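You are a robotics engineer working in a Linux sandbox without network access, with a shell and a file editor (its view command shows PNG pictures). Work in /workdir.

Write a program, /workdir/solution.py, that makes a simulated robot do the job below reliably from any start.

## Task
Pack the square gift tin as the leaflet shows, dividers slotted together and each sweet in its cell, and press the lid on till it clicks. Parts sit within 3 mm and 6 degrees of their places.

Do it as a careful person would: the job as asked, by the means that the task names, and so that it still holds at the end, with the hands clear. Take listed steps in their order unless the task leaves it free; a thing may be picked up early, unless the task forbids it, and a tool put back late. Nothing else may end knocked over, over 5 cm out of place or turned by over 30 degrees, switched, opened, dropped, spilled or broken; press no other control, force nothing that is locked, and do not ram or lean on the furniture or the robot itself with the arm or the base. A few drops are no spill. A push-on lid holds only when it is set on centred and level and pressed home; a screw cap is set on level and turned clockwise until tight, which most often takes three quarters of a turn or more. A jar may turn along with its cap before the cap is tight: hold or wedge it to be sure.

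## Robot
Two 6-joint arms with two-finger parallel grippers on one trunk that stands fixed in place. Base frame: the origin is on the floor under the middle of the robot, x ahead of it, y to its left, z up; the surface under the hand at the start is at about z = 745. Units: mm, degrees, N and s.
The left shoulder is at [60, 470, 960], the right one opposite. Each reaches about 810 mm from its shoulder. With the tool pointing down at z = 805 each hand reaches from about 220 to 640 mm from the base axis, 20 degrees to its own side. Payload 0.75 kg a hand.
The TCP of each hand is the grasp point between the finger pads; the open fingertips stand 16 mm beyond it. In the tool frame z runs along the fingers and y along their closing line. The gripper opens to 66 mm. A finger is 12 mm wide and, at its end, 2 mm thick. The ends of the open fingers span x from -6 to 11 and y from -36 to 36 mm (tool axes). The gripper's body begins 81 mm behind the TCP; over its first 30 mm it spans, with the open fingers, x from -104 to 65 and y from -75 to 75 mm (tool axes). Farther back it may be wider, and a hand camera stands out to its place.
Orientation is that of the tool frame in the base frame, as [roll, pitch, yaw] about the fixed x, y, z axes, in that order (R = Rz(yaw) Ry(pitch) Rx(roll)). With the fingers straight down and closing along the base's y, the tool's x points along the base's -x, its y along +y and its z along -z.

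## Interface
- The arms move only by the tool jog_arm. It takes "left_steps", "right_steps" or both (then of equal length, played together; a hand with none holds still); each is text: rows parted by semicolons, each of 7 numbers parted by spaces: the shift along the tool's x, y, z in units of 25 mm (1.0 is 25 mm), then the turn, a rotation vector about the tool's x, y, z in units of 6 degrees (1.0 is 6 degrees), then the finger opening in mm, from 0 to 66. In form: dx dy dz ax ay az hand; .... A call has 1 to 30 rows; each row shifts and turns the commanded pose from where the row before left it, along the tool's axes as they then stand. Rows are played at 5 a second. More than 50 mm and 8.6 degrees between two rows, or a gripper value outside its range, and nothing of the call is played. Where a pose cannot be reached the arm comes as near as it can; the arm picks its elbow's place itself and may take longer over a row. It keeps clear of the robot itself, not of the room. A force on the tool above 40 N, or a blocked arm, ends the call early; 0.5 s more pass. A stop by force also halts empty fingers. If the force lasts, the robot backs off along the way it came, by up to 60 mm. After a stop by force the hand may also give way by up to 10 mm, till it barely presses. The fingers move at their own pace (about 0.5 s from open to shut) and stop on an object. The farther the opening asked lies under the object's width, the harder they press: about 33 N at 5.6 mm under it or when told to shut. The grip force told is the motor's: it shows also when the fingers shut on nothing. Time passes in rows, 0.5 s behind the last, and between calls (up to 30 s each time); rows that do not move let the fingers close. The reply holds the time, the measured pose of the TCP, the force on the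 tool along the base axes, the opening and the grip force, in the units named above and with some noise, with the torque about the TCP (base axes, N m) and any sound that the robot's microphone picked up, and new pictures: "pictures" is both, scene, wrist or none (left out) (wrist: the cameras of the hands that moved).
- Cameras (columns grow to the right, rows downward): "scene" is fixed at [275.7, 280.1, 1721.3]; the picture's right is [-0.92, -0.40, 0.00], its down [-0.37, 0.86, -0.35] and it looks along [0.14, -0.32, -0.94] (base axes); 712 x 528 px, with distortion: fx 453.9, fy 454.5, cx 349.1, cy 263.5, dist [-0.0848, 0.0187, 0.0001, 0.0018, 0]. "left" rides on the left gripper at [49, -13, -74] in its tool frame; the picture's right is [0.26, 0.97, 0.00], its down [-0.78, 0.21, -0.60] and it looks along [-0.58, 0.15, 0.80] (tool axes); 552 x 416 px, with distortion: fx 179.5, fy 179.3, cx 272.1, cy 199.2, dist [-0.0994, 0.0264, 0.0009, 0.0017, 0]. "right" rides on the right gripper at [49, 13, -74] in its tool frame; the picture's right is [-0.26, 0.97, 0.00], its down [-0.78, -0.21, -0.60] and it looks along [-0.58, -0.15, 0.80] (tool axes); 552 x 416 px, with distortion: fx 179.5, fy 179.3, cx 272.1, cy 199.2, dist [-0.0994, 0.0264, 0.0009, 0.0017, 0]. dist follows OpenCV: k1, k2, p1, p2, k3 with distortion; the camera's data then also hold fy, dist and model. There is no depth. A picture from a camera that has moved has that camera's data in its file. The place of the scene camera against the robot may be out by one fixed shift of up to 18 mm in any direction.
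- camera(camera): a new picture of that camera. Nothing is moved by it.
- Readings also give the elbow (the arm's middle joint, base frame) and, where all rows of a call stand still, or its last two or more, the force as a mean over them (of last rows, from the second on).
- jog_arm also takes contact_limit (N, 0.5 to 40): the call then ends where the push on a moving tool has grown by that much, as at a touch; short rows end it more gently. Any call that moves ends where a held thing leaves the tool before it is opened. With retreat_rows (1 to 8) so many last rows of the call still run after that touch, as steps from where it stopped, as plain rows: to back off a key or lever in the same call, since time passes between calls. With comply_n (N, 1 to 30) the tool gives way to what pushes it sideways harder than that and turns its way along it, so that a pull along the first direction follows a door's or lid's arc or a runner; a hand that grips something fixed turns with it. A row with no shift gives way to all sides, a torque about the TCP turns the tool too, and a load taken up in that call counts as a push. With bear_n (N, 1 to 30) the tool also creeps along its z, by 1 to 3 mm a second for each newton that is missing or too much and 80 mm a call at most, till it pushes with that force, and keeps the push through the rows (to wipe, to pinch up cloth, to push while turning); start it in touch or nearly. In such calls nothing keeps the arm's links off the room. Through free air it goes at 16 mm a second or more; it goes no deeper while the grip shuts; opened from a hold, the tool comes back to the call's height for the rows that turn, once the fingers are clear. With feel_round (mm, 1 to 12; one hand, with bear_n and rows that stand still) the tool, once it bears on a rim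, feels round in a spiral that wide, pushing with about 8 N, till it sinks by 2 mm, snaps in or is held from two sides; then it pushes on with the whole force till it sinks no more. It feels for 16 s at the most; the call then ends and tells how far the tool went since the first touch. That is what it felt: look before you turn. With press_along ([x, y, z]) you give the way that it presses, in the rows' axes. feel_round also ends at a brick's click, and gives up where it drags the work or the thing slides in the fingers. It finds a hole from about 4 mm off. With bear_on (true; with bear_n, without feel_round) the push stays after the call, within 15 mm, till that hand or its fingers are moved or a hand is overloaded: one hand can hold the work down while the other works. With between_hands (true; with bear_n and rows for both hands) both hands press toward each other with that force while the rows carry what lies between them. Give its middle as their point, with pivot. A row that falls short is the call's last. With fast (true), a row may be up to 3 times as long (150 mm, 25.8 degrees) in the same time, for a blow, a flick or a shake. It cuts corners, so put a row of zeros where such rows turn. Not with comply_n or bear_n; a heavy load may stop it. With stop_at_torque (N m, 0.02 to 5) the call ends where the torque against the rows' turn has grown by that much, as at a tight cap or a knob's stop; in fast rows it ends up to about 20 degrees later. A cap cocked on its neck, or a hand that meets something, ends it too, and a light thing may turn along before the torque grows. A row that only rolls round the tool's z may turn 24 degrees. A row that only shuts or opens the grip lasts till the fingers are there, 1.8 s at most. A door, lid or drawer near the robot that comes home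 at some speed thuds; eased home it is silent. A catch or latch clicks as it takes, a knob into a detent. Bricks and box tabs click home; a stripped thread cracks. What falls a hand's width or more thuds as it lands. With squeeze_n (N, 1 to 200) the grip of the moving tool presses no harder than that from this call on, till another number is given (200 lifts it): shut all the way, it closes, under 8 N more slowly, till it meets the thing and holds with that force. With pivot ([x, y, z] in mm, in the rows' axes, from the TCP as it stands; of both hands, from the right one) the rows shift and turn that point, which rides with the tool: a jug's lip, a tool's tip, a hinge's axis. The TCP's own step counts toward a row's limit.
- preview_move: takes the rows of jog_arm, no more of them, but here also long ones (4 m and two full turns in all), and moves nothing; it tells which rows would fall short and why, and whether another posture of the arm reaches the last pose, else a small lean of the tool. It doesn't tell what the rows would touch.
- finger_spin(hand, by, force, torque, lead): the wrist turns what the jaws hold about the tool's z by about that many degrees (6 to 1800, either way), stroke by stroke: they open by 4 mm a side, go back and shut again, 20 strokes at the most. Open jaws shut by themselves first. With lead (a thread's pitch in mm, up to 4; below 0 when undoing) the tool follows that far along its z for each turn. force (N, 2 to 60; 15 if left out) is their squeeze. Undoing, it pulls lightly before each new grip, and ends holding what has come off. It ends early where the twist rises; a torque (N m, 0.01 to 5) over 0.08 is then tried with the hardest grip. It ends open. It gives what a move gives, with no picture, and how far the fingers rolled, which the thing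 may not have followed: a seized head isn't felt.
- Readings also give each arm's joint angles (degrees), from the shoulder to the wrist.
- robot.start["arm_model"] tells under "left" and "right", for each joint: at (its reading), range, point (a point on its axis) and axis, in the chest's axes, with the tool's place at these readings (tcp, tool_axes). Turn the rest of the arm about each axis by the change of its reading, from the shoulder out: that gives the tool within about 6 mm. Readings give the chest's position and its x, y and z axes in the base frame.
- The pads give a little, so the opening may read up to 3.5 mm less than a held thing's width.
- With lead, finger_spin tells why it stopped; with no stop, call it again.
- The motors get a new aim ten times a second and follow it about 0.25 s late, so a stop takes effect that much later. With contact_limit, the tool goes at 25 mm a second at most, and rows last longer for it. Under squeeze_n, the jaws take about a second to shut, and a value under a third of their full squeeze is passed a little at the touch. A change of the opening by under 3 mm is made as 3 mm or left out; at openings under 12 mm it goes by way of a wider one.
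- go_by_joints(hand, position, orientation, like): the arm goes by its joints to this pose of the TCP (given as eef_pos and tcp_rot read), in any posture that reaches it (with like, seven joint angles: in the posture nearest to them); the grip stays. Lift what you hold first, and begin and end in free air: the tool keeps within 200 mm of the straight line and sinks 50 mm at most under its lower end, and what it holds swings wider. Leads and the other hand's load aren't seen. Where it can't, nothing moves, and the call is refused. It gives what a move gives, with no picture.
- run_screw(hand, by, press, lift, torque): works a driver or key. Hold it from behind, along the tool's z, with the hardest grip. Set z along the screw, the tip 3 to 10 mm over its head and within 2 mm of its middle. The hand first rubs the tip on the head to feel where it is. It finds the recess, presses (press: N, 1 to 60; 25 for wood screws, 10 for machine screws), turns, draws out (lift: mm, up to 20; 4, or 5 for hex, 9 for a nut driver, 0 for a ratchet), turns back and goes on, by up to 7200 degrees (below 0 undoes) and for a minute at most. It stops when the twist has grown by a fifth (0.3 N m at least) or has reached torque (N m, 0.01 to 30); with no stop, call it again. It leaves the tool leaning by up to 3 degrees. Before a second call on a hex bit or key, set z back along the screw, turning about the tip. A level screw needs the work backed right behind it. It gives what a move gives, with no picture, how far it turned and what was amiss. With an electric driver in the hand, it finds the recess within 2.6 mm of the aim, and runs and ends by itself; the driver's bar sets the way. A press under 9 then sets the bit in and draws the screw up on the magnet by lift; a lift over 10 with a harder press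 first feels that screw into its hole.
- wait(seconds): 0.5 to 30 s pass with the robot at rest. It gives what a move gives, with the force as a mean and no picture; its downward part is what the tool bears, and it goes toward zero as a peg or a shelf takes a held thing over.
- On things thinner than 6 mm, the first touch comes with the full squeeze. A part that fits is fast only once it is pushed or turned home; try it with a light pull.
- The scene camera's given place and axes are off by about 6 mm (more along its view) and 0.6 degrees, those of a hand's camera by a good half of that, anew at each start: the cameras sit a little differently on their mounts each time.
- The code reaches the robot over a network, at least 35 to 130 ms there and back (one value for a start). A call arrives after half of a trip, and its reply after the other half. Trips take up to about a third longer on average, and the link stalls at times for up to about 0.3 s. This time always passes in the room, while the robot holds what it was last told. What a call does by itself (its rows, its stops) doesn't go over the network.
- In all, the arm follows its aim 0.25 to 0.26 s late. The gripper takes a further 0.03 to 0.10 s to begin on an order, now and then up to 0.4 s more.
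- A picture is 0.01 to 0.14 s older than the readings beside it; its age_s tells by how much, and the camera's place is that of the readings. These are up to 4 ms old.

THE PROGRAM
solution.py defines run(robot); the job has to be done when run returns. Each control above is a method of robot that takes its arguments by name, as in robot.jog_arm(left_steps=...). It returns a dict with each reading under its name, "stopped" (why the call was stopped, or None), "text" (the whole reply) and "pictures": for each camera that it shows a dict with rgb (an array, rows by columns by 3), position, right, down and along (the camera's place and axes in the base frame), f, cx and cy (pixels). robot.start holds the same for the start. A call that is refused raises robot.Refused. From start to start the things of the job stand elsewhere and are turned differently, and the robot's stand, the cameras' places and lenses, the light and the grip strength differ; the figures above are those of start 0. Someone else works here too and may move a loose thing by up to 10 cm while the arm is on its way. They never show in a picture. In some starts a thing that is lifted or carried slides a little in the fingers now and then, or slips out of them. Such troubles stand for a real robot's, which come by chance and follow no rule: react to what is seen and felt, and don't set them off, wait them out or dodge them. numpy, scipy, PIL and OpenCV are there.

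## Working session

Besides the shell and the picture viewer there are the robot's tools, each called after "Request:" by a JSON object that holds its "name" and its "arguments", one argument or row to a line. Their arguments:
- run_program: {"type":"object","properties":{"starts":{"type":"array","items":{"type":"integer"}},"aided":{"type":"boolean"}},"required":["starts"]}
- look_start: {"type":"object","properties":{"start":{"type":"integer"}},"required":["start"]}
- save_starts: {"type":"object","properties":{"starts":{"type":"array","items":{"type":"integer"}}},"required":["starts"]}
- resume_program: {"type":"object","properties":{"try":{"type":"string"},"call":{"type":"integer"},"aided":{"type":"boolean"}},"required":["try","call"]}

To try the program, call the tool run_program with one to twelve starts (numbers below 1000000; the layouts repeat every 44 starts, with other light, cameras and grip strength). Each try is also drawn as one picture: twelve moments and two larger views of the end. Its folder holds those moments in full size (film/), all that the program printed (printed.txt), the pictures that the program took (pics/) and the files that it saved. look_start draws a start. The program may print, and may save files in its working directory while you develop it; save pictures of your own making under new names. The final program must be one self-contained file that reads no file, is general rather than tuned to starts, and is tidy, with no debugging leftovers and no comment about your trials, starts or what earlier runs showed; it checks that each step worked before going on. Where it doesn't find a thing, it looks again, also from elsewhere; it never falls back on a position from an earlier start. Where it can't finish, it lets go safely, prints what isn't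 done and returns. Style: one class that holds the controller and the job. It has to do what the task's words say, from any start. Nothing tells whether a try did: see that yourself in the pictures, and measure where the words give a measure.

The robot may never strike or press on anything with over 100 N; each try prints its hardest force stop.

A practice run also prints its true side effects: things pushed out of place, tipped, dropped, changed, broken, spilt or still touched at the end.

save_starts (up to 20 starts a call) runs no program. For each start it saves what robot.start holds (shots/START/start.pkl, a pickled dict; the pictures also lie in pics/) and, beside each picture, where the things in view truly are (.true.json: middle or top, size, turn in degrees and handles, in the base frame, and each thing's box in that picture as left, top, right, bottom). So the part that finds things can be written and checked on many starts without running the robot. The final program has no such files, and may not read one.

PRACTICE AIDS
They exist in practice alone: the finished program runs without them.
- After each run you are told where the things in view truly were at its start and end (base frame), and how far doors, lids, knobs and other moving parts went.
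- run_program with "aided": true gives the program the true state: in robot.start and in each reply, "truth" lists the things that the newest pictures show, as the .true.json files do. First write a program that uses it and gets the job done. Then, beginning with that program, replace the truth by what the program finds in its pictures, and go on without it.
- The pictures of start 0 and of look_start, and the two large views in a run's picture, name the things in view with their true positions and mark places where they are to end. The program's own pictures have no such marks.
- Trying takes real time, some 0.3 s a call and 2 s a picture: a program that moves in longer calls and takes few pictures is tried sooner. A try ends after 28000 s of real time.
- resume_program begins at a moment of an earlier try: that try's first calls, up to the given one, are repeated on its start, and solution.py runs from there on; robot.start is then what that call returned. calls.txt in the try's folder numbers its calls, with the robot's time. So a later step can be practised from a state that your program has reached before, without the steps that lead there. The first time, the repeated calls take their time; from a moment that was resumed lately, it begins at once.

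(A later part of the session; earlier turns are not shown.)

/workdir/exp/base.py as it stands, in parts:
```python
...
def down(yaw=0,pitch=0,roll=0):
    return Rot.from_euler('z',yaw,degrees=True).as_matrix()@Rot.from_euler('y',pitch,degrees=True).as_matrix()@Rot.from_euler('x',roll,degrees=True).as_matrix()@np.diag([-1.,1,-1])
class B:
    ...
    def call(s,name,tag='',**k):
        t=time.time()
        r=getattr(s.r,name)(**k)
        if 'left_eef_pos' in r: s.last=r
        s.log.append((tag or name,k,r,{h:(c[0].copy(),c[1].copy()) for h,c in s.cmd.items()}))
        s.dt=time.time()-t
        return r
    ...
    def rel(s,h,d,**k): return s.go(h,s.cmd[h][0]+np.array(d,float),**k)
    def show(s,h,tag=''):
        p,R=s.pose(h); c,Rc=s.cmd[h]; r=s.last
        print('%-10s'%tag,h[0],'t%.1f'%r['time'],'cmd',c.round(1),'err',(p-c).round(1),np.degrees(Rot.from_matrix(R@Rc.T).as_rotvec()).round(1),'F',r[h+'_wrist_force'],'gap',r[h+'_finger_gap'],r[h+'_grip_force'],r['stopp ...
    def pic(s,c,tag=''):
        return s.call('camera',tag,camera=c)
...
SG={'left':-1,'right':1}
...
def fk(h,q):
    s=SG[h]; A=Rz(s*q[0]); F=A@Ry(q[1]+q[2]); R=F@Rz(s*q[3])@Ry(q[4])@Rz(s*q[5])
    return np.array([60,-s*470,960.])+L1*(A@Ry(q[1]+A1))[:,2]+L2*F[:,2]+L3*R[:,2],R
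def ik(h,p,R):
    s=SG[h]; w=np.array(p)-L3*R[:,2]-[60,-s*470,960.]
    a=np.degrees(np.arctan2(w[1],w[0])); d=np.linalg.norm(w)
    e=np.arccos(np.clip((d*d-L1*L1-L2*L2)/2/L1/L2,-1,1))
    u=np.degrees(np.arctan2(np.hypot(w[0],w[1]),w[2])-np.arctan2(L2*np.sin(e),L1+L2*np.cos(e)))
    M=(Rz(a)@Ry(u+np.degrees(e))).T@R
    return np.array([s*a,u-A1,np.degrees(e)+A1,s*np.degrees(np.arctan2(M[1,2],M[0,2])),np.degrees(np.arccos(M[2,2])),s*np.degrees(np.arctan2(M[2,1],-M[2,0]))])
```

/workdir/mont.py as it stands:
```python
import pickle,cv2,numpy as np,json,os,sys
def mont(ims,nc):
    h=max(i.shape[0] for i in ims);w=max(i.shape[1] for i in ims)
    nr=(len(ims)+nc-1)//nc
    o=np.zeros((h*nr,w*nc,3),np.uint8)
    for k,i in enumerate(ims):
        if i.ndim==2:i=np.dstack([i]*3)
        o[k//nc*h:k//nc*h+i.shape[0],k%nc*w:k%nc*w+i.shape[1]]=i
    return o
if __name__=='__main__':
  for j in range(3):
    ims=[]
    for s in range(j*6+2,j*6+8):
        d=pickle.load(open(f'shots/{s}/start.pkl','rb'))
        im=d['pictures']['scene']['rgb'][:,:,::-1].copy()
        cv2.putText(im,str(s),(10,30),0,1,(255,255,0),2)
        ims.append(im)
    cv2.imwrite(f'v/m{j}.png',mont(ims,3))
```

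View /workdir/v/a.png

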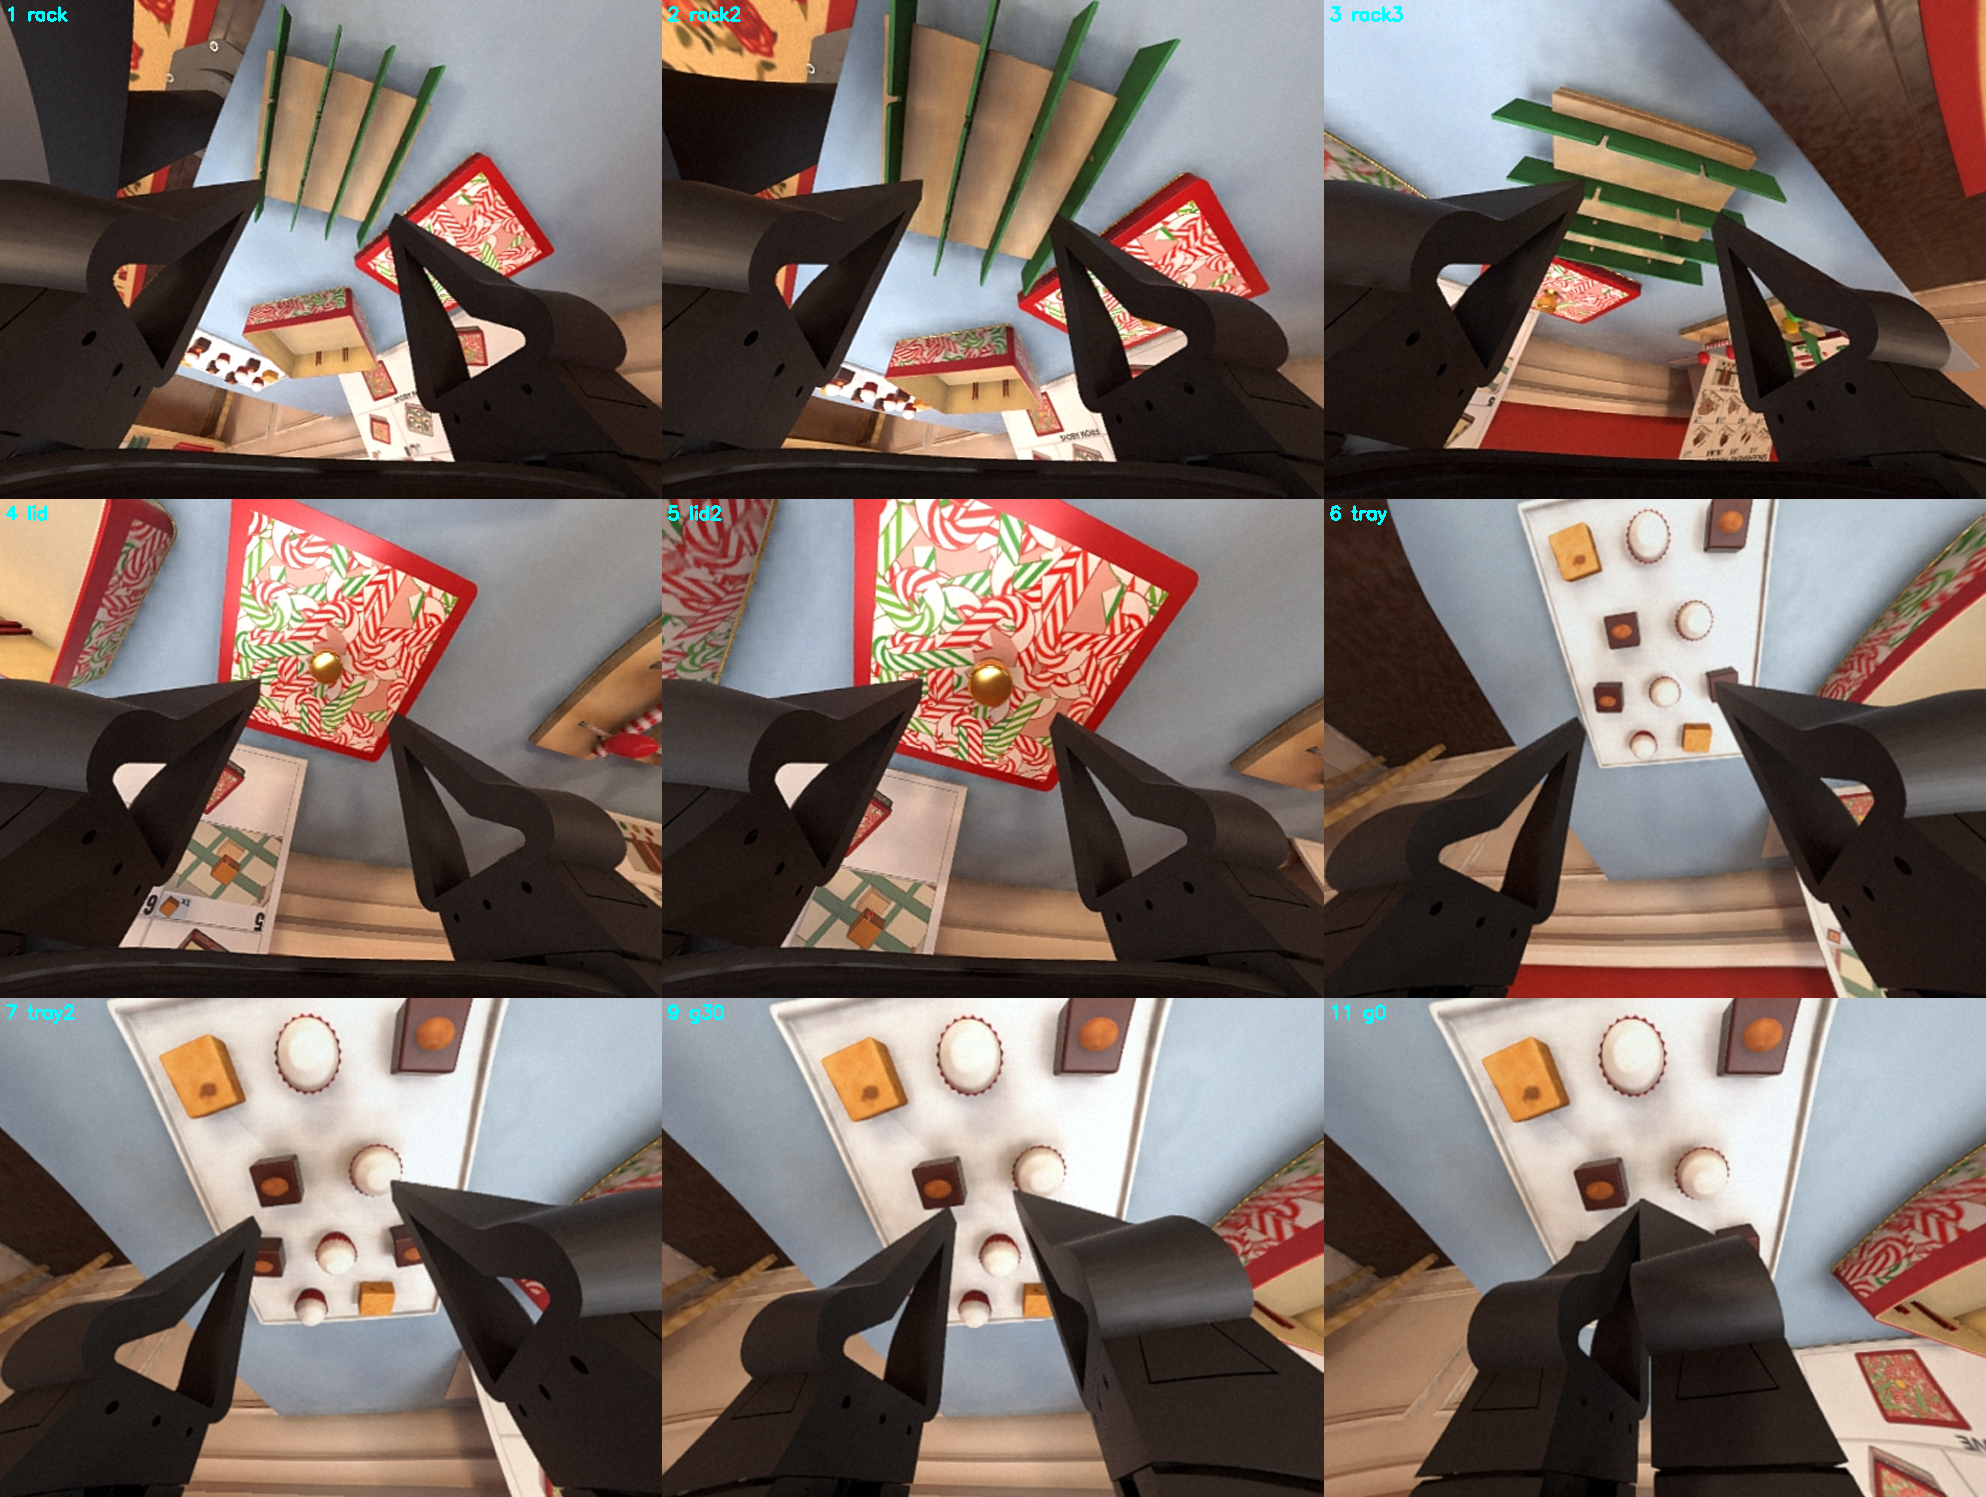

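View /workdir/v/b.png

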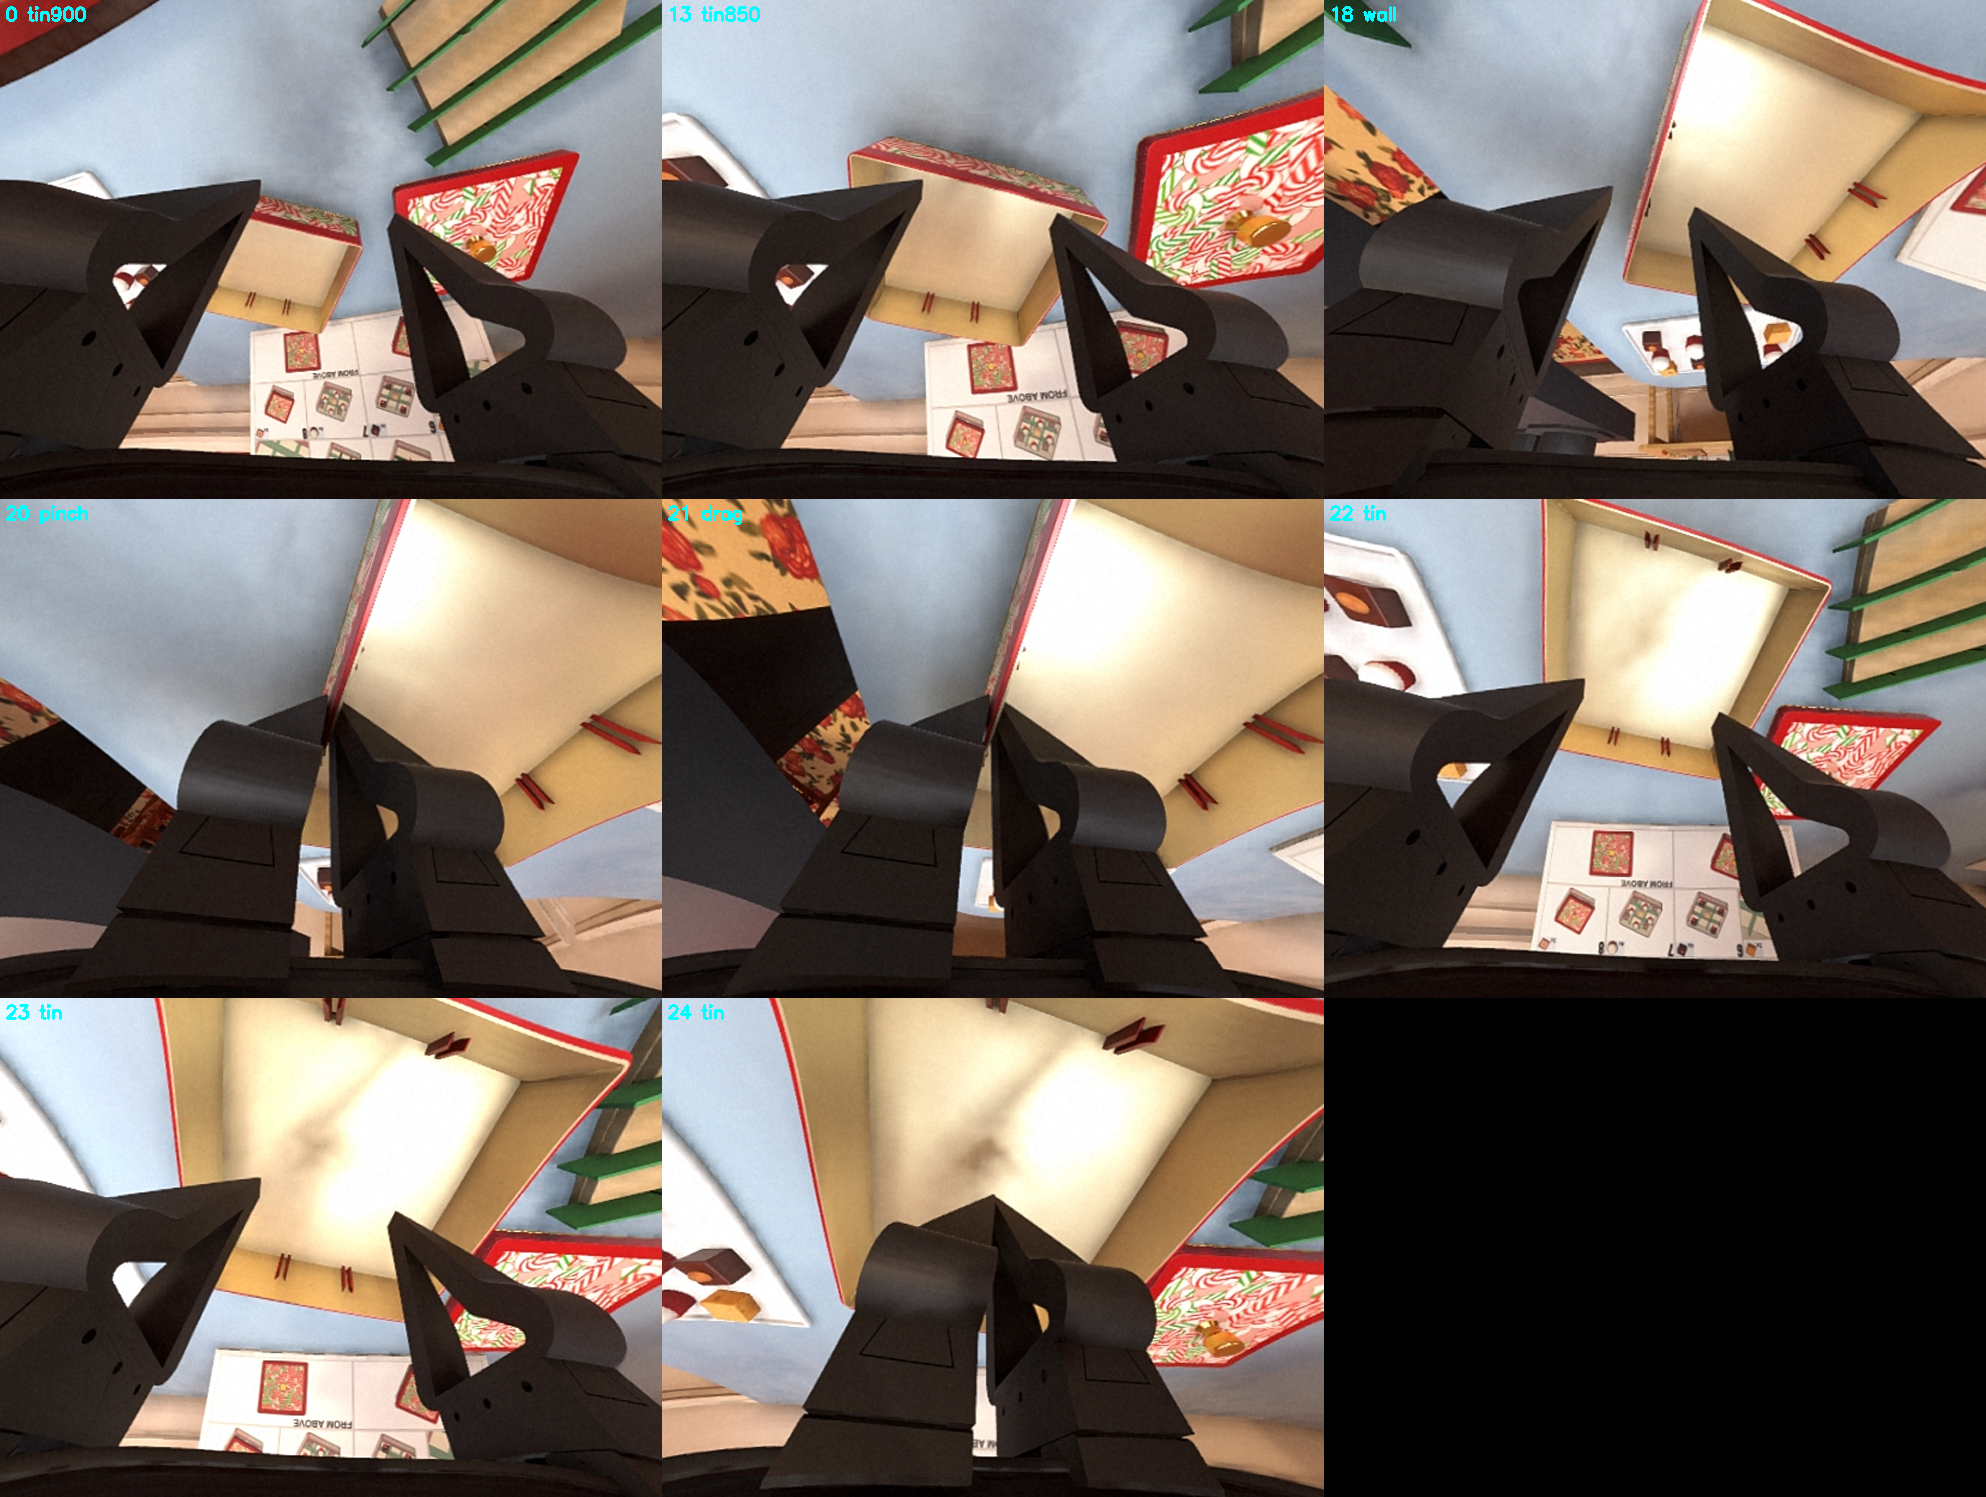

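```bash
cd /workdir && cat > dv.py <<'E'
import sys,pickle,cv2,numpy as np
from mont import mont
np.set_printoptions(suppress=True,linewidth=200,precision=2)
def pics(run):
    L=pickle.load(open(run+'/log.pkl','rb')); out=[]; last=L[0][2]
    for i,(t,k,r,_) in enumerate(L):
        if 'left_eef_pos' in r: last=r
        for c,p in (r.get('pictures') or {}).items():
            if i: out.append(dict(i=i,tag=t,cam=c,pic=p,read=last,truth=r.get('truth')))
    return out
def crop(p,x0,y0,x1,y1,s=5,inter=cv2.INTER_NEAREST):
    return cv2.resize(p['pic']['rgb'][y0:y1,x0:x1,::-1],None,fx=s,fy=s,interpolation=inter)
E
python3 - <<'E'
from dv import *
P=pics('runs/005_start0')
ims=[crop(P[23],400,10,540,100),crop(P[23],200,200,340,290),crop(P[20],412,170,552,260),crop(P[13],150,100,290,190),crop(P[3],160,70,300,160),crop(P[13],390,80,530,220,4),crop(P[4],10,10,150,100),crop(P[24],330,0,470,90),crop(P[5],200,115,340,205)]
cv2.imwrite('v/a.png',mont([i[:450] for i in ims],3))
E
```

```text
(no output)
```

View /workdir/v/a.png

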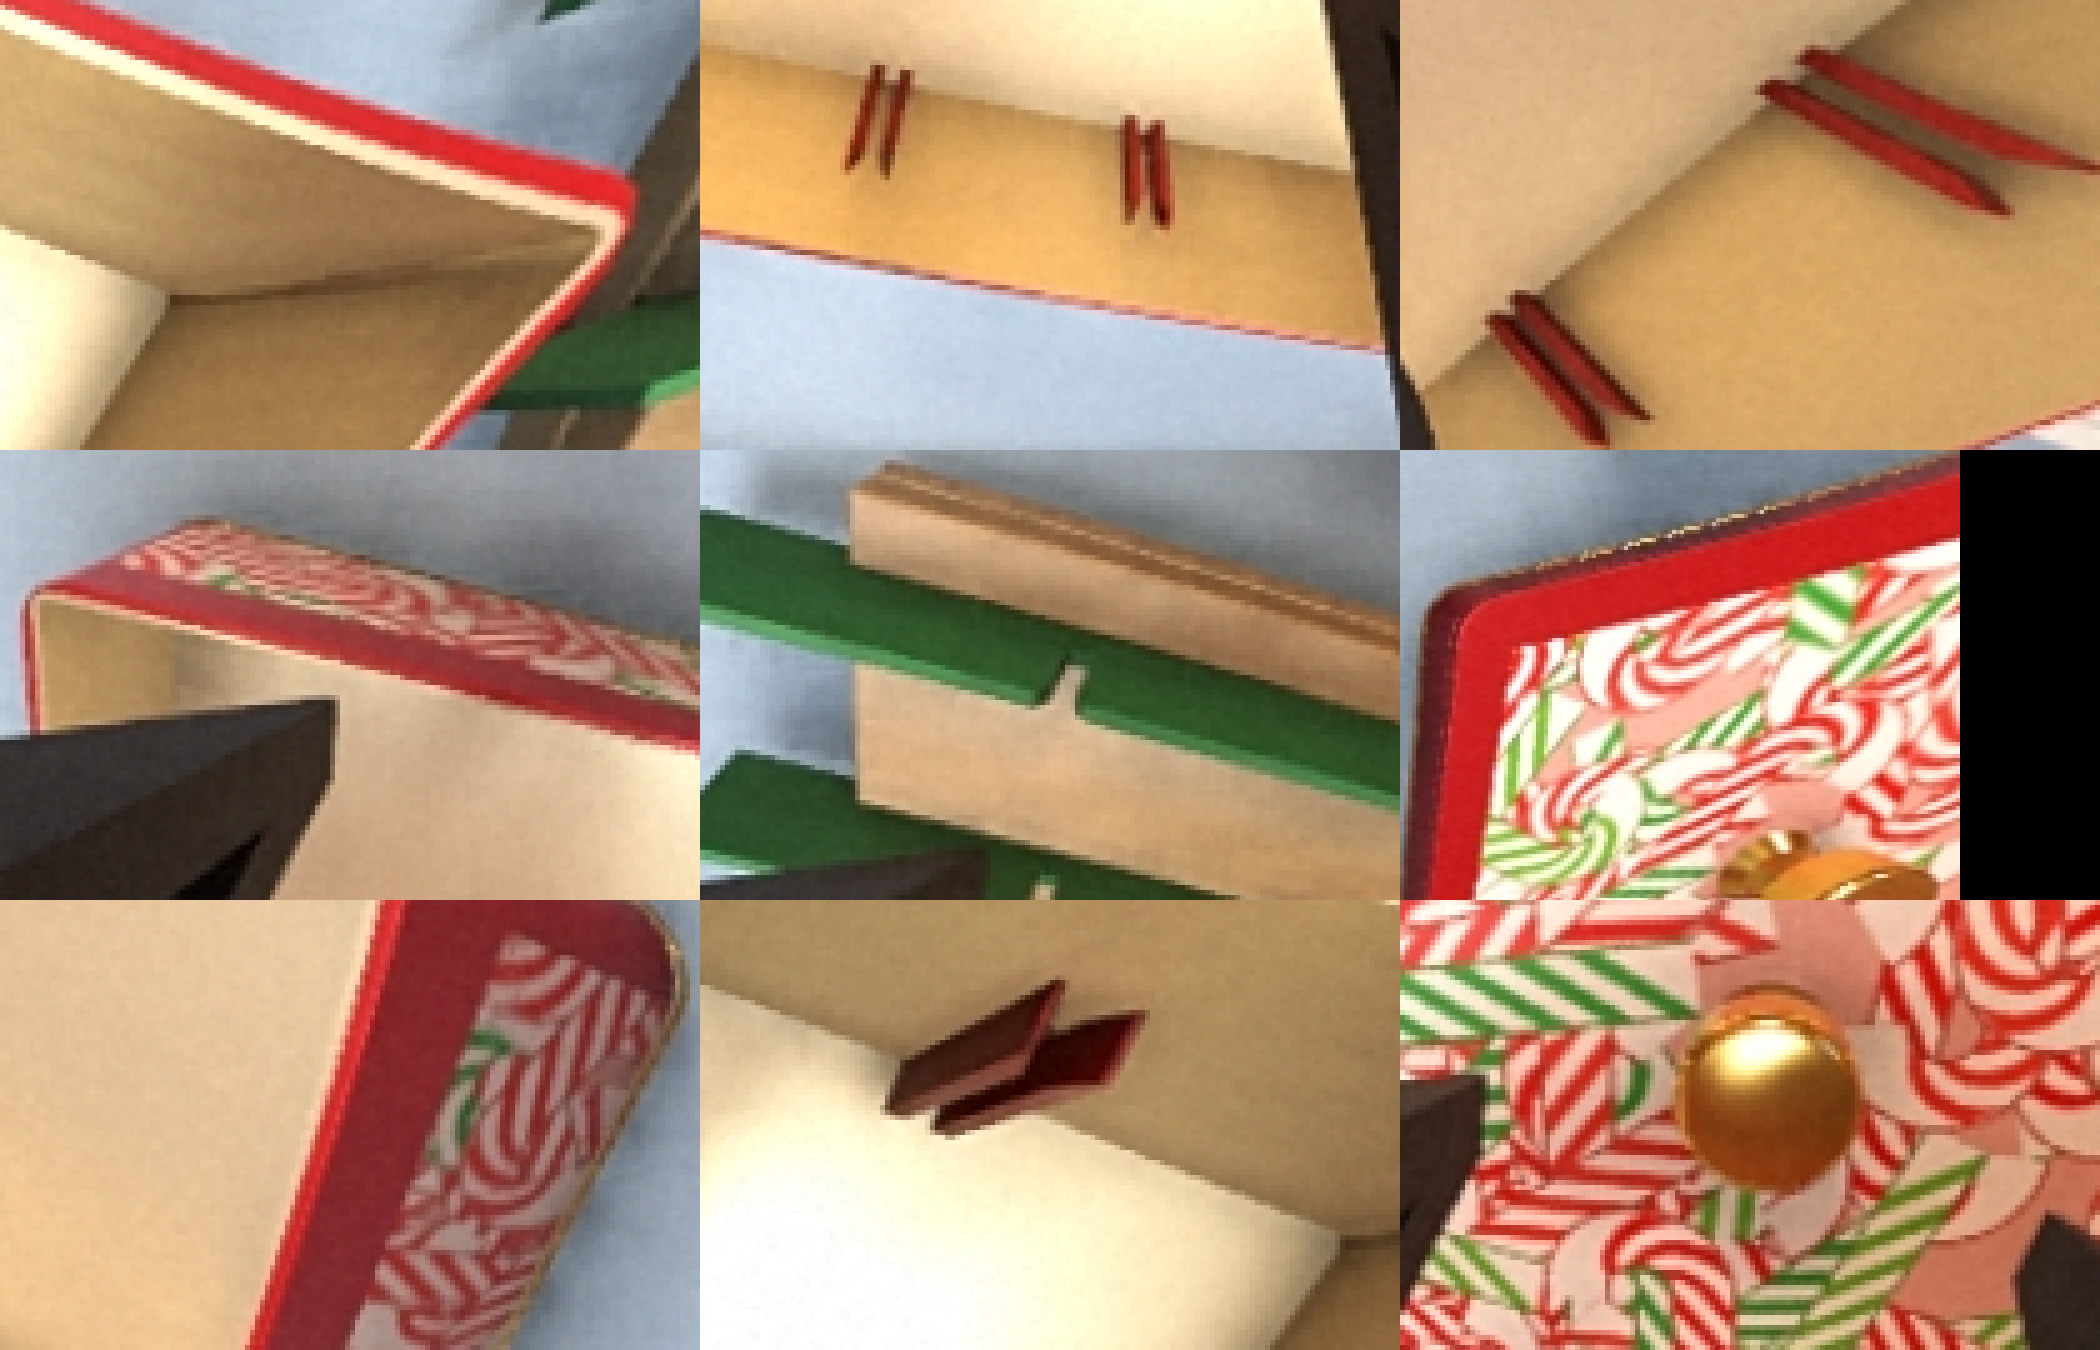

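```bash
cd /workdir && cat >> dv.py <<'E'
def proj(p,X,C=None,R=None):
    if C is None: C=np.array(p['position'],float); R=np.array([p['right'],p['down'],p['along']],float).T
    c=(np.asarray(X,float)-C)@R; x=c[...,0]/c[...,2]; y=c[...,1]/c[...,2]; k1,k2,p1,p2,k3=p['dist']; r=x*x+y*y; g=1+r*(k1+r*k2)
    return np.stack([p['f']*(x*g+2*p1*x*y+p2*(r+2*x*x))+p['cx'],p['fy']*(y*g+p1*(r+2*y*y)+2*p2*x*y)+p['cy']],-1)
E
python3 - <<'E'
from dv import *
ims=[]
for s in range(32):
    d=pickle.load(open(f'shots/{s}/start.pkl','rb')); p=d['pictures']['scene']
    X,Y=np.meshgrid(np.arange(850,150,-2.5),np.arange(600,-500,-2.5),indexing='ij')
    uv=proj(p,np.dstack([X,Y,X*0+750])).astype(np.float32)
    im=cv2.remap(p['rgb'][:,:,::-1],uv[...,0],uv[...,1],cv2.INTER_LINEAR)
    for sy in(470,-470): cv2.circle(im,(int((600-sy)/2.5),int((850-60)/2.5)),int(590/2.5),(0,255,0),1)
    cv2.putText(im,str(s),(5,20),0,.7,(255,255,0),2); ims.append(im)
    print(s,[ (d['pictures'][c]['f'],d['pictures'][c]['fy'],d['pictures'][c]['cx'],d['pictures'][c]['cy'],list(d['pictures'][c]['dist'][:2].round(3).tolist())) for c in ('left','right')]) if s<4 else 0
cv2.imwrite('v/a.png',mont(ims,5)[:,:])
E
```

```text
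0 [(179.5, 179.3, 272.1, 199.2, [-0.099, 0.026]), (179.5, 179.3, 272.1, 199.2, [-0.099, 0.026])]
1 [(179.5, 179.3, 272.1, 199.2, [-0.099, 0.026]), (179.5, 179.3, 272.1, 199.2, [-0.099, 0.026])]
2 [(179.5, 179.3, 272.1, 199.2, [-0.099, 0.026]), (179.5, 179.3, 272.1, 199.2, [-0.099, 0.026])]
3 [(179.5, 179.3, 272.1, 199.2, [-0.099, 0.026]), (179.5, 179.3, 272.1, 199.2, [-0.099, 0.026])]
```

View /workdir/v/a.png

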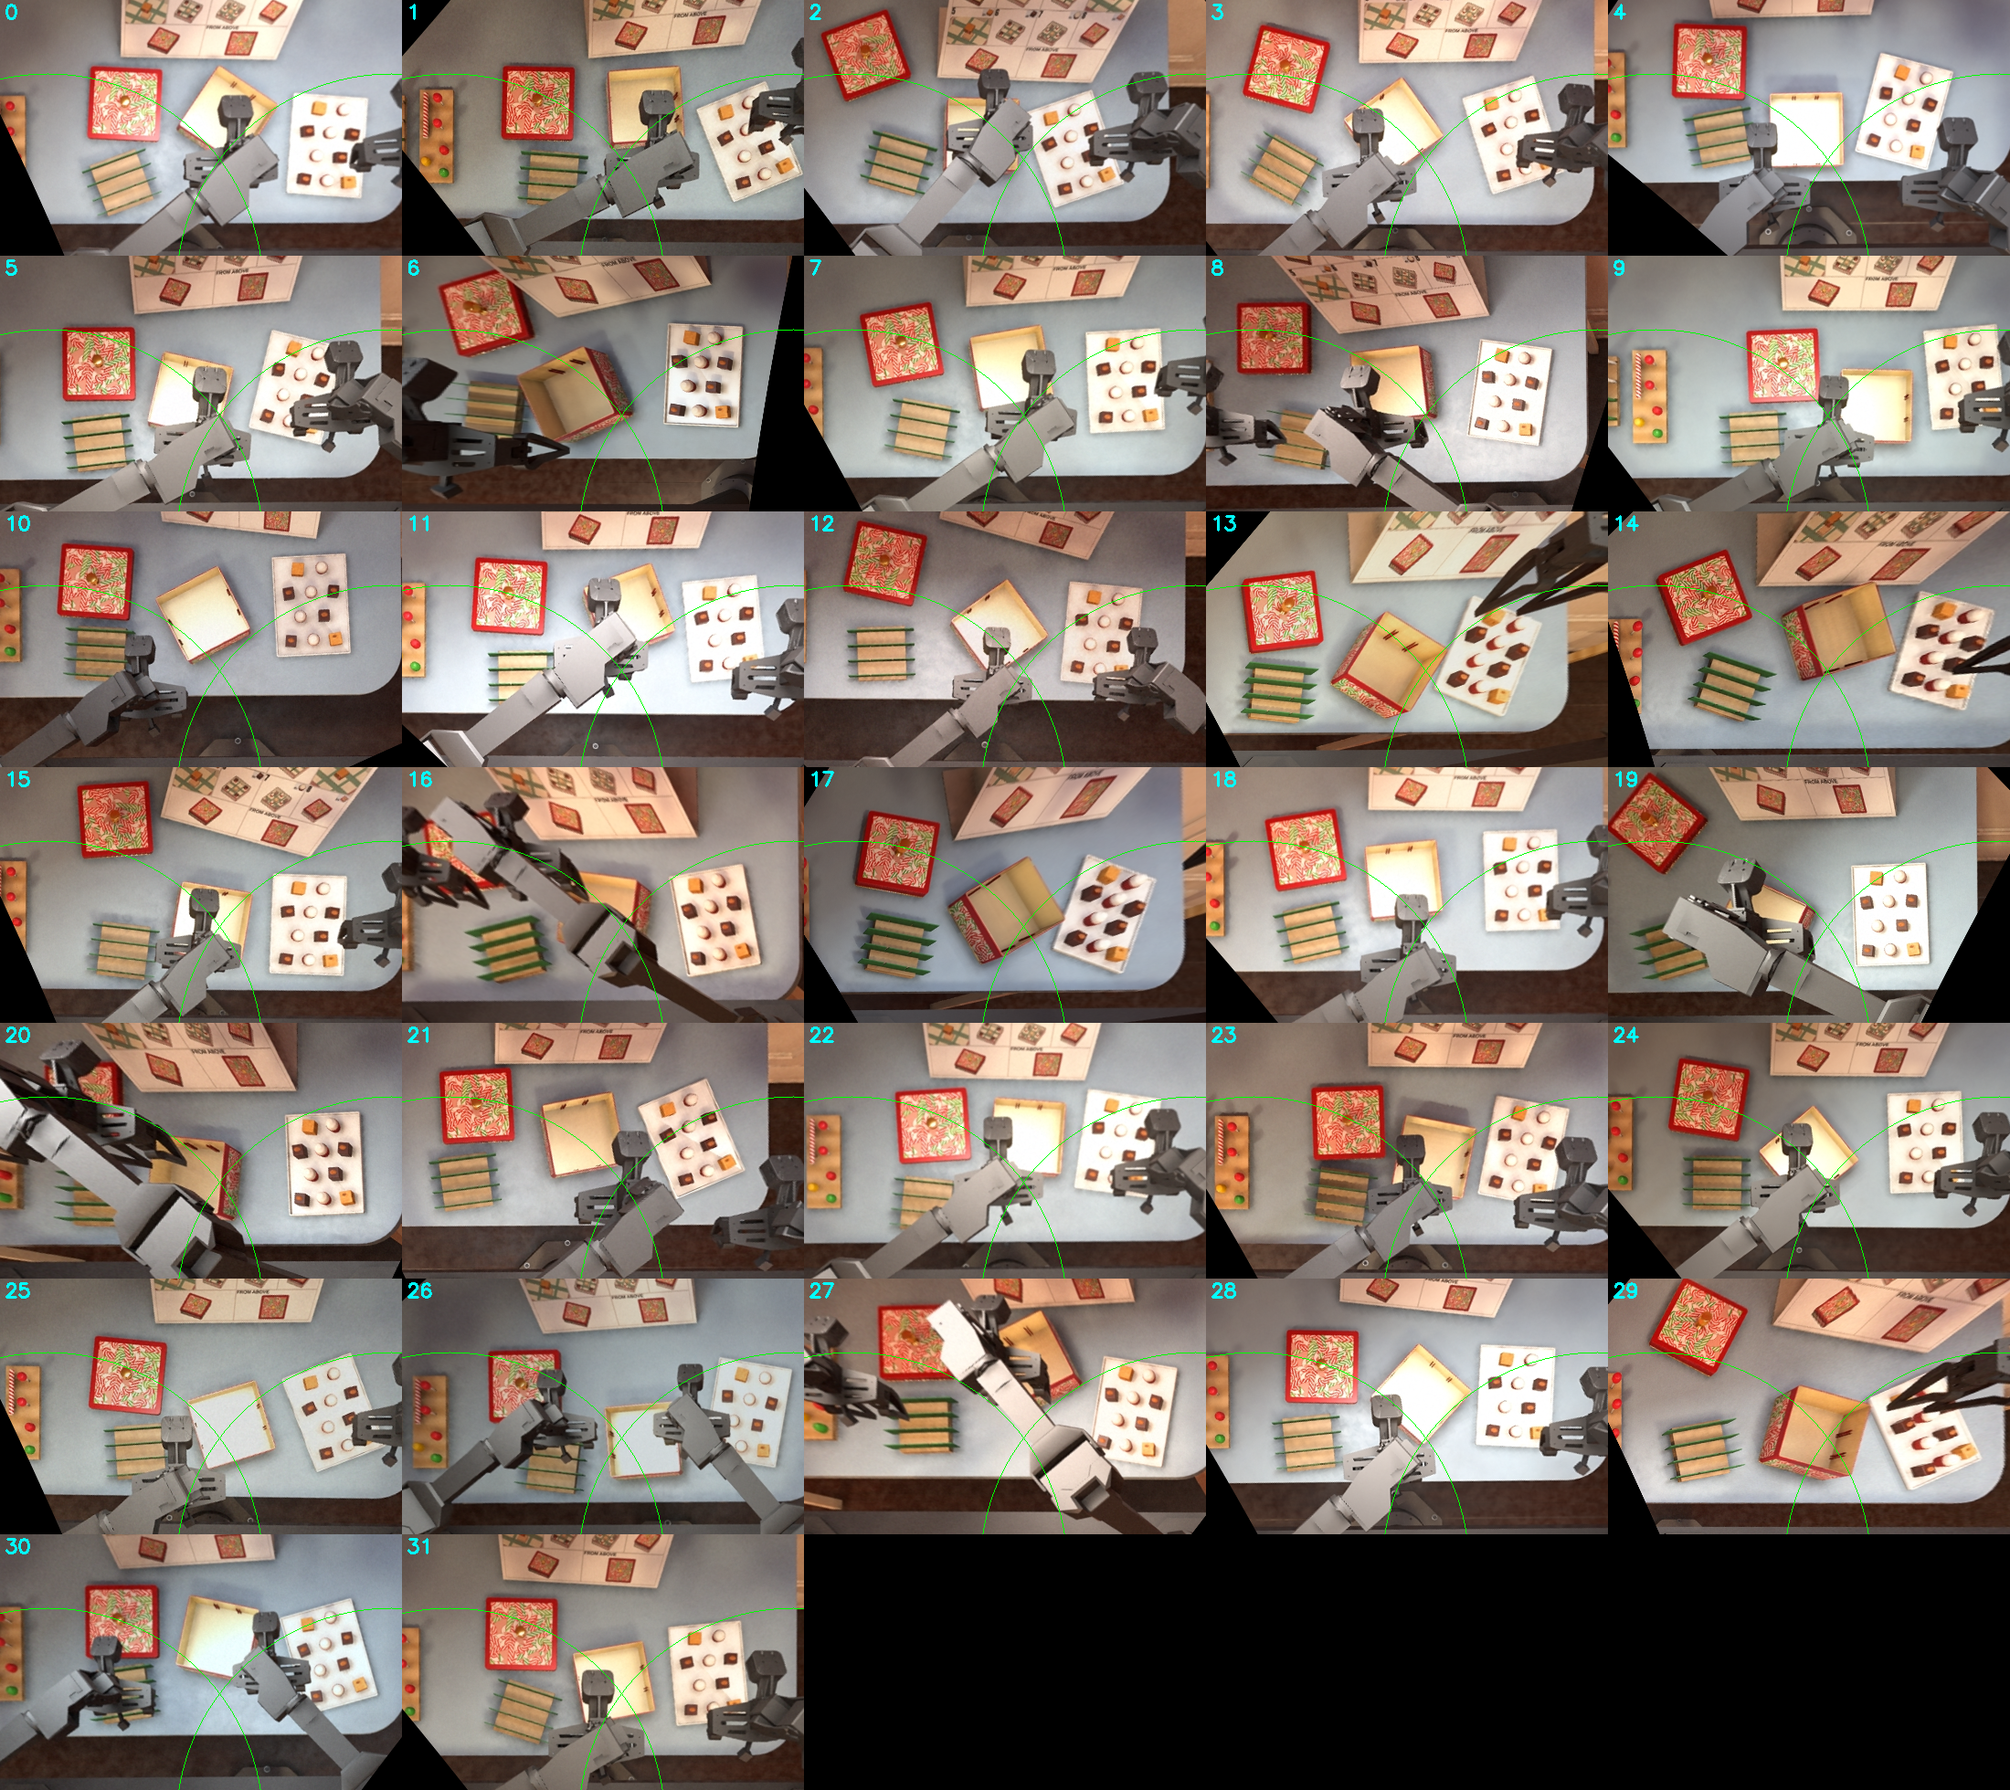

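```bash
cd /workdir && cat >> exp/base.py <<'E'
def reach(h,p,R): return np.linalg.norm(np.array(p)-L3*R[:,2]-[60,-SG[h]*470,960.])
def goq(b,h,q,tag='',grip=None,hold=0,quiet=True,step=40):
    if grip is not None:b.grip[h]=grip
    q0=ik(h,*b.cmd[h]); n=1
    while True:
        P=[b.cmd[h]]+[fk(h,q0+(q-q0)*(i+1)/n) for i in range(n)]
        rows=np.array([[*(a[1].T@(c[0]-a[0])/25),*(np.degrees(Rot.from_matrix(a[1].T@c[1]).as_rotvec())/6),b.grip[h]] for a,c in zip(P,P[1:])])
        if np.linalg.norm(rows[:,:3],axis=1).max()*25<step and np.linalg.norm(rows[:,3:6],axis=1).max()*6<8.4: break
        n+=1
    rows=list(rows)+[[0]*6+[b.grip[h]]]*hold; b.cmd[h]=P[-1]
    while rows:
        c,rows=rows[:30],rows[30:]
        r=b.call('jog_arm',tag,**{h+'_steps':';'.join(' '.join('%.5f'%v for v in x) for x in c)})
        bad=[(k,v) for k,v in r.items() if 'out of reach' in k]
        if bad or r['stopped']: raise RuntimeError(str(bad)+str(r['stopped']))
    if not quiet:b.show(h,tag)
def gop(b,h,p,R,**k): goq(b,h,ik(h,p,R),**k)
def truth(b,name):
    return [t for t in b.r.start['truth'] if name in t['name']]
E
cat > exp/e3.py <<'E'
def views(b,h,c,n,tag,rng,zr=(830,930),spread=45):
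    k=0;V=[]
    while k<n:
        p=np.array([c[0],c[1],0])+[*rng.uniform(-spread,spread,2),rng.uniform(*zr)]
        R=down(SG[h]*40+rng.uniform(-150,150),rng.uniform(-22,22),rng.uniform(-12,12))
        q=ik(h,p,R)
        if not 330<reach(h,p,R)<585 or abs(q[5])>160 or (p+R@[-130,0,-130])[0]>640: continue
        V.append(q);k+=1
    V.sort(key=lambda q:q[5]+rng.normal()*25)
    for q in V:
        goq(b,h,q,grip=rng.choice([0,0,20,35,50,66])); b.pic(h,tag)
def main(b):
    np.set_printoptions(suppress=True,linewidth=200)
    rng=np.random.default_rng(int(b.r.start['left_eef_pos'][0]*10))
    L,Rr='left','right'
    park={h:np.array([-10,-10,95,0,95,-10.]) for h in SG}
    for h in SG: goq(b,h,park[h])
    b.pic('scene','scene')
    tin=truth(b,'gift')[0]['centre']
    for h in SG:
        c=np.array([min(tin[0],430),tin[1]*.5-SG[h]*20,0])
        gop(b,h,c+[-30,-SG[h]*20,920],down(SG[h]*30))
        views(b,h,c,26,'tin',rng)
        q0=ik(h,c+[0,0,860],down(SG[h]*30,-8))
        for a in (-2,0,.5,1,1.5,2,1.5,1,.5,0,-.5,-1,-.5,0,.5):
            goq(b,h,q0+a,grip=0); b.pic(h,'stair')
        gop(b,h,c+[-30,-SG[h]*20,920],down(SG[h]*30))
        if h==L:
            views(b,h,np.mean([t['centre'] for t in truth(b,'divider')],0),8,'rack',rng,(820,900),30)
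            views(b,h,np.array(truth(b,'lid')[0]['centre'])-[50,0,0],5,'lid',rng,(840,920),30)
        else:
            views(b,h,np.mean([t['centre'] for t in truth(b,'snow')],0),12,'tray',rng,(820,900),60)
        b.rel(h,[-20,0,50],quiet=True)
        goq(b,h,park[h])
E
cat exp/base.py exp/e3.py > solution.py
```

```text
(no output)
```

Request:
{"name": "run_program", "arguments": {
  "starts": [31,16,4],
  "aided": true
}}

```text
start 31: the program ran to its end; ended at 198 s after 225 calls; force stops 0; side effects: none; picture: runs/006_start31/film.png
truly, at the start (base frame, mm): square gift tin middle [435.0, 14.0, 772.0], turned 100.0 degrees; card divider middle [304.0, 270.0, 767.0], turned -108.0 degrees; card divider middle [342.0, 258.0, 767.0], turned -108.0 degrees; card divider middle [380.0, 246.0, 767.0], turned -108.0 degrees; card divider middle [419.0, 234.0, 767.0], turned -108.0 degrees; pecan fudge square middle [366.0, -200.0, 762.0], turned -92.0 degrees; pecan fudge square middle [438.0, -286.0, 762.0], turned -85.0 degrees; pecan fudge square middle [493.0, -189.0, 762.0], turned -78.0 degrees; pecan fudge square middle [504.0, -308.0, 762.0], turned -92.0 degrees; snowball cookie middle [371.0, -260.0, 765.0], turned -85.0 degrees; snowball cookie middle [432.0, -223.0, 765.0], turned -78.0 degrees; snowball cookie middle [499.0, -249.0, 765.0], turned -92.0 degrees; snowball cookie middle [565.0, -275.0, 765.0], turned -85.0 degrees; blondie square middle [377.0, -320.0, 758.0], turned -78.0 degrees; blondie square middle [560.0, -211.0, 758.0], turned -92.0 degrees; square tin lid middle [571.0, 259.0, 767.0], turned -91.0 degrees
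truly, at the end (base frame, mm): square gift tin middle [435.0, 14.0, 772.0], turned 100.0 degrees; card divider middle [304.0, 270.0, 767.0], turned -108.0 degrees; card divider middle [342.0, 258.0, 767.0], turned -108.0 degrees; card divider middle [380.0, 246.0, 767.0], turned -108.0 degrees; card divider middle [419.0, 234.0, 767.0], turned -108.0 degrees; pecan fudge square middle [366.0, -200.0, 762.0], turned -92.0 degrees; pecan fudge square middle [438.0, -286.0, 762.0], turned -85.0 degrees; pecan fudge square middle [493.0, -189.0, 762.0], turned -78.0 degrees; pecan fudge square middle [504.0, -308.0, 762.0], turned -92.0 degrees; snowball cookie middle [371.0, -260.0, 765.0], turned -85.0 degrees; snowball cookie middle [432.0, -223.0, 765.0], turned -78.0 degrees; snowball cookie middle [499.0, -249.0, 765.0], turned -92.0 degrees; snowball cookie middle [565.0, -275.0, 765.0], turned -85.0 degrees; blondie square middle [377.0, -320.0, 758.0], turned -78.0 degrees; blondie square middle [560.0, -211.0, 758.0], turned -92.0 degrees; square tin lid middle [571.0, 259.0, 767.0], turned -91.0 degrees

start 16: the program ran to its end; ended at 209 s after 226 calls; force stops 0; side effects: none; picture: runs/006_start16/film.png
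truly, at the start (base frame, mm): square gift tin middle [422.0, -1.0, 772.0], turned -98.0 degrees; card divider middle [280.0, 244.0, 767.0], turned -76.0 degrees; card divider middle [319.0, 254.0, 767.0], turned -76.0 degrees; card divider middle [358.0, 264.0, 767.0], turned -76.0 degrees; card divider middle [396.0, 274.0, 767.0], turned -76.0 degrees; pecan fudge square middle [313.0, -236.0, 762.0], turned -87.0 degrees; pecan fudge square middle [391.0, -316.0, 762.0], turned -80.0 degrees; pecan fudge square middle [439.0, -214.0, 762.0], turned -73.0 degrees; pecan fudge square middle [459.0, -332.0, 762.0], turned -87.0 degrees; snowball cookie middle [323.0, -295.0, 765.0], turned -80.0 degrees; snowball cookie middle [381.0, -253.0, 765.0], turned -73.0 degrees; snowball cookie middle [449.0, -273.0, 765.0], turned -87.0 degrees; snowball cookie middle [518.0, -294.0, 765.0], turned -80.0 degrees; blondie square middle [333.0, -354.0, 758.0], turned -73.0 degrees; blondie square middle [507.0, -231.0, 758.0], turned -87.0 degrees; square tin lid middle [597.0, 381.0, 767.0], turned 98.0 degrees
truly, at the end (base frame, mm): square gift tin middle [422.0, -1.0, 772.0], turned -98.0 degrees; card divider middle [280.0, 244.0, 767.0], turned -76.0 degrees; card divider middle [319.0, 254.0, 767.0], turned -76.0 degrees; card divider middle [358.0, 264.0, 767.0], turned -76.0 degrees; card divider middle [396.0, 274.0, 767.0], turned -76.0 degrees; pecan fudge square middle [313.0, -236.0, 762.0], turned -87.0 degrees; pecan fudge square middle [391.0, -316.0, 762.0], turned -80.0 degrees; pecan fudge square middle [439.0, -214.0, 762.0], turned -73.0 degrees; pecan fudge square middle [459.0, -332.0, 762.0], turned -87.0 degrees; snowball cookie middle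 [323.0, -295.0, 765.0], turned -80.0 degrees; snowball cookie middle [381.0, -253.0, 765.0], turned -73.0 degrees; snowball cookie middle [449.0, -273.0, 765.0], turned -87.0 degrees; snowball cookie middle [518.0, -294.0, 765.0], turned -80.0 degrees; blondie square middle [333.0, -354.0, 758.0], turned -73.0 degrees; blondie square middle [507.0, -231.0, 758.0], turned -87.0 degrees; square tin lid middle [597.0, 381.0, 767.0], turned 98.0 degrees

start 4: the program ran to its end; ended at 199 s after 225 calls; force stops 0; side effects: none; picture: runs/006_start4/film.png
truly, at the start (base frame, mm): square gift tin middle [474.0, 56.0, 772.0], turned 1.0 degrees; card divider middle [402.0, 268.0, 767.0], turned -80.0 degrees; card divider middle [442.0, 275.0, 767.0], turned -80.0 degrees; card divider middle [481.0, 282.0, 767.0], turned -80.0 degrees; card divider middle [520.0, 289.0, 767.0], turned -80.0 degrees; pecan fudge square middle [449.0, -123.0, 762.0], turned -112.0 degrees; pecan fudge square middle [487.0, -229.0, 762.0], turned -105.0 degrees; pecan fudge square middle [572.0, -156.0, 762.0], turned -98.0 degrees; pecan fudge square middle [541.0, -272.0, 762.0], turned -112.0 degrees; snowball cookie middle [433.0, -181.0, 765.0], turned -105.0 degrees; snowball cookie middle [503.0, -167.0, 765.0], turned -98.0 degrees; snowball cookie middle [557.0, -214.0, 765.0], turned -112.0 degrees; snowball cookie middle [610.0, -262.0, 765.0], turned -105.0 degrees; blondie square middle [418.0, -239.0, 758.0], turned -98.0 degrees; blondie square middle [627.0, -200.0, 758.0], turned -112.0 degrees; square tin lid middle [661.0, 310.0, 767.0], turned -93.0 degrees
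truly, at the end (base frame, mm): square gift tin middle [474.0, 56.0, 772.0], turned 1.0 degrees; card divider middle [402.0, 268.0, 767.0], turned -80.0 degrees; card divider middle [442.0, 275.0, 767.0], turned -80.0 degrees; card divider middle [481.0, 282.0, 767.0], turned -80.0 degrees; card divider middle [520.0, 289.0, 767.0], turned -80.0 degrees; pecan fudge square middle [449.0, -123.0, 762.0], turned -112.0 degrees; pecan fudge square middle [487.0, -229.0, 762.0], turned -105.0 degrees; pecan fudge square middle [572.0, -156.0, 762.0], turned -98.0 degrees; pecan fudge square middle [541.0, -272.0, 762.0], turned -112.0 degrees; snowball cookie middle [433.0, -181.0, 765.0], turned -105.0 degrees; snowball cookie middle [503.0, -167.0, 765.0], turned -98.0 degrees; snowball cookie middle [557.0, -214.0, 765.0], turned -112.0 degrees; snowball cookie middle [610.0, -262.0, 765.0], turned -105.0 degrees; blondie square middle [418.0, -239.0, 758.0], turned -98.0 degrees; blondie square middle [627.0, -200.0, 758.0], turned -112.0 degrees; square tin lid middle [661.0, 310.0, 767.0], turned -93.0 degrees
```

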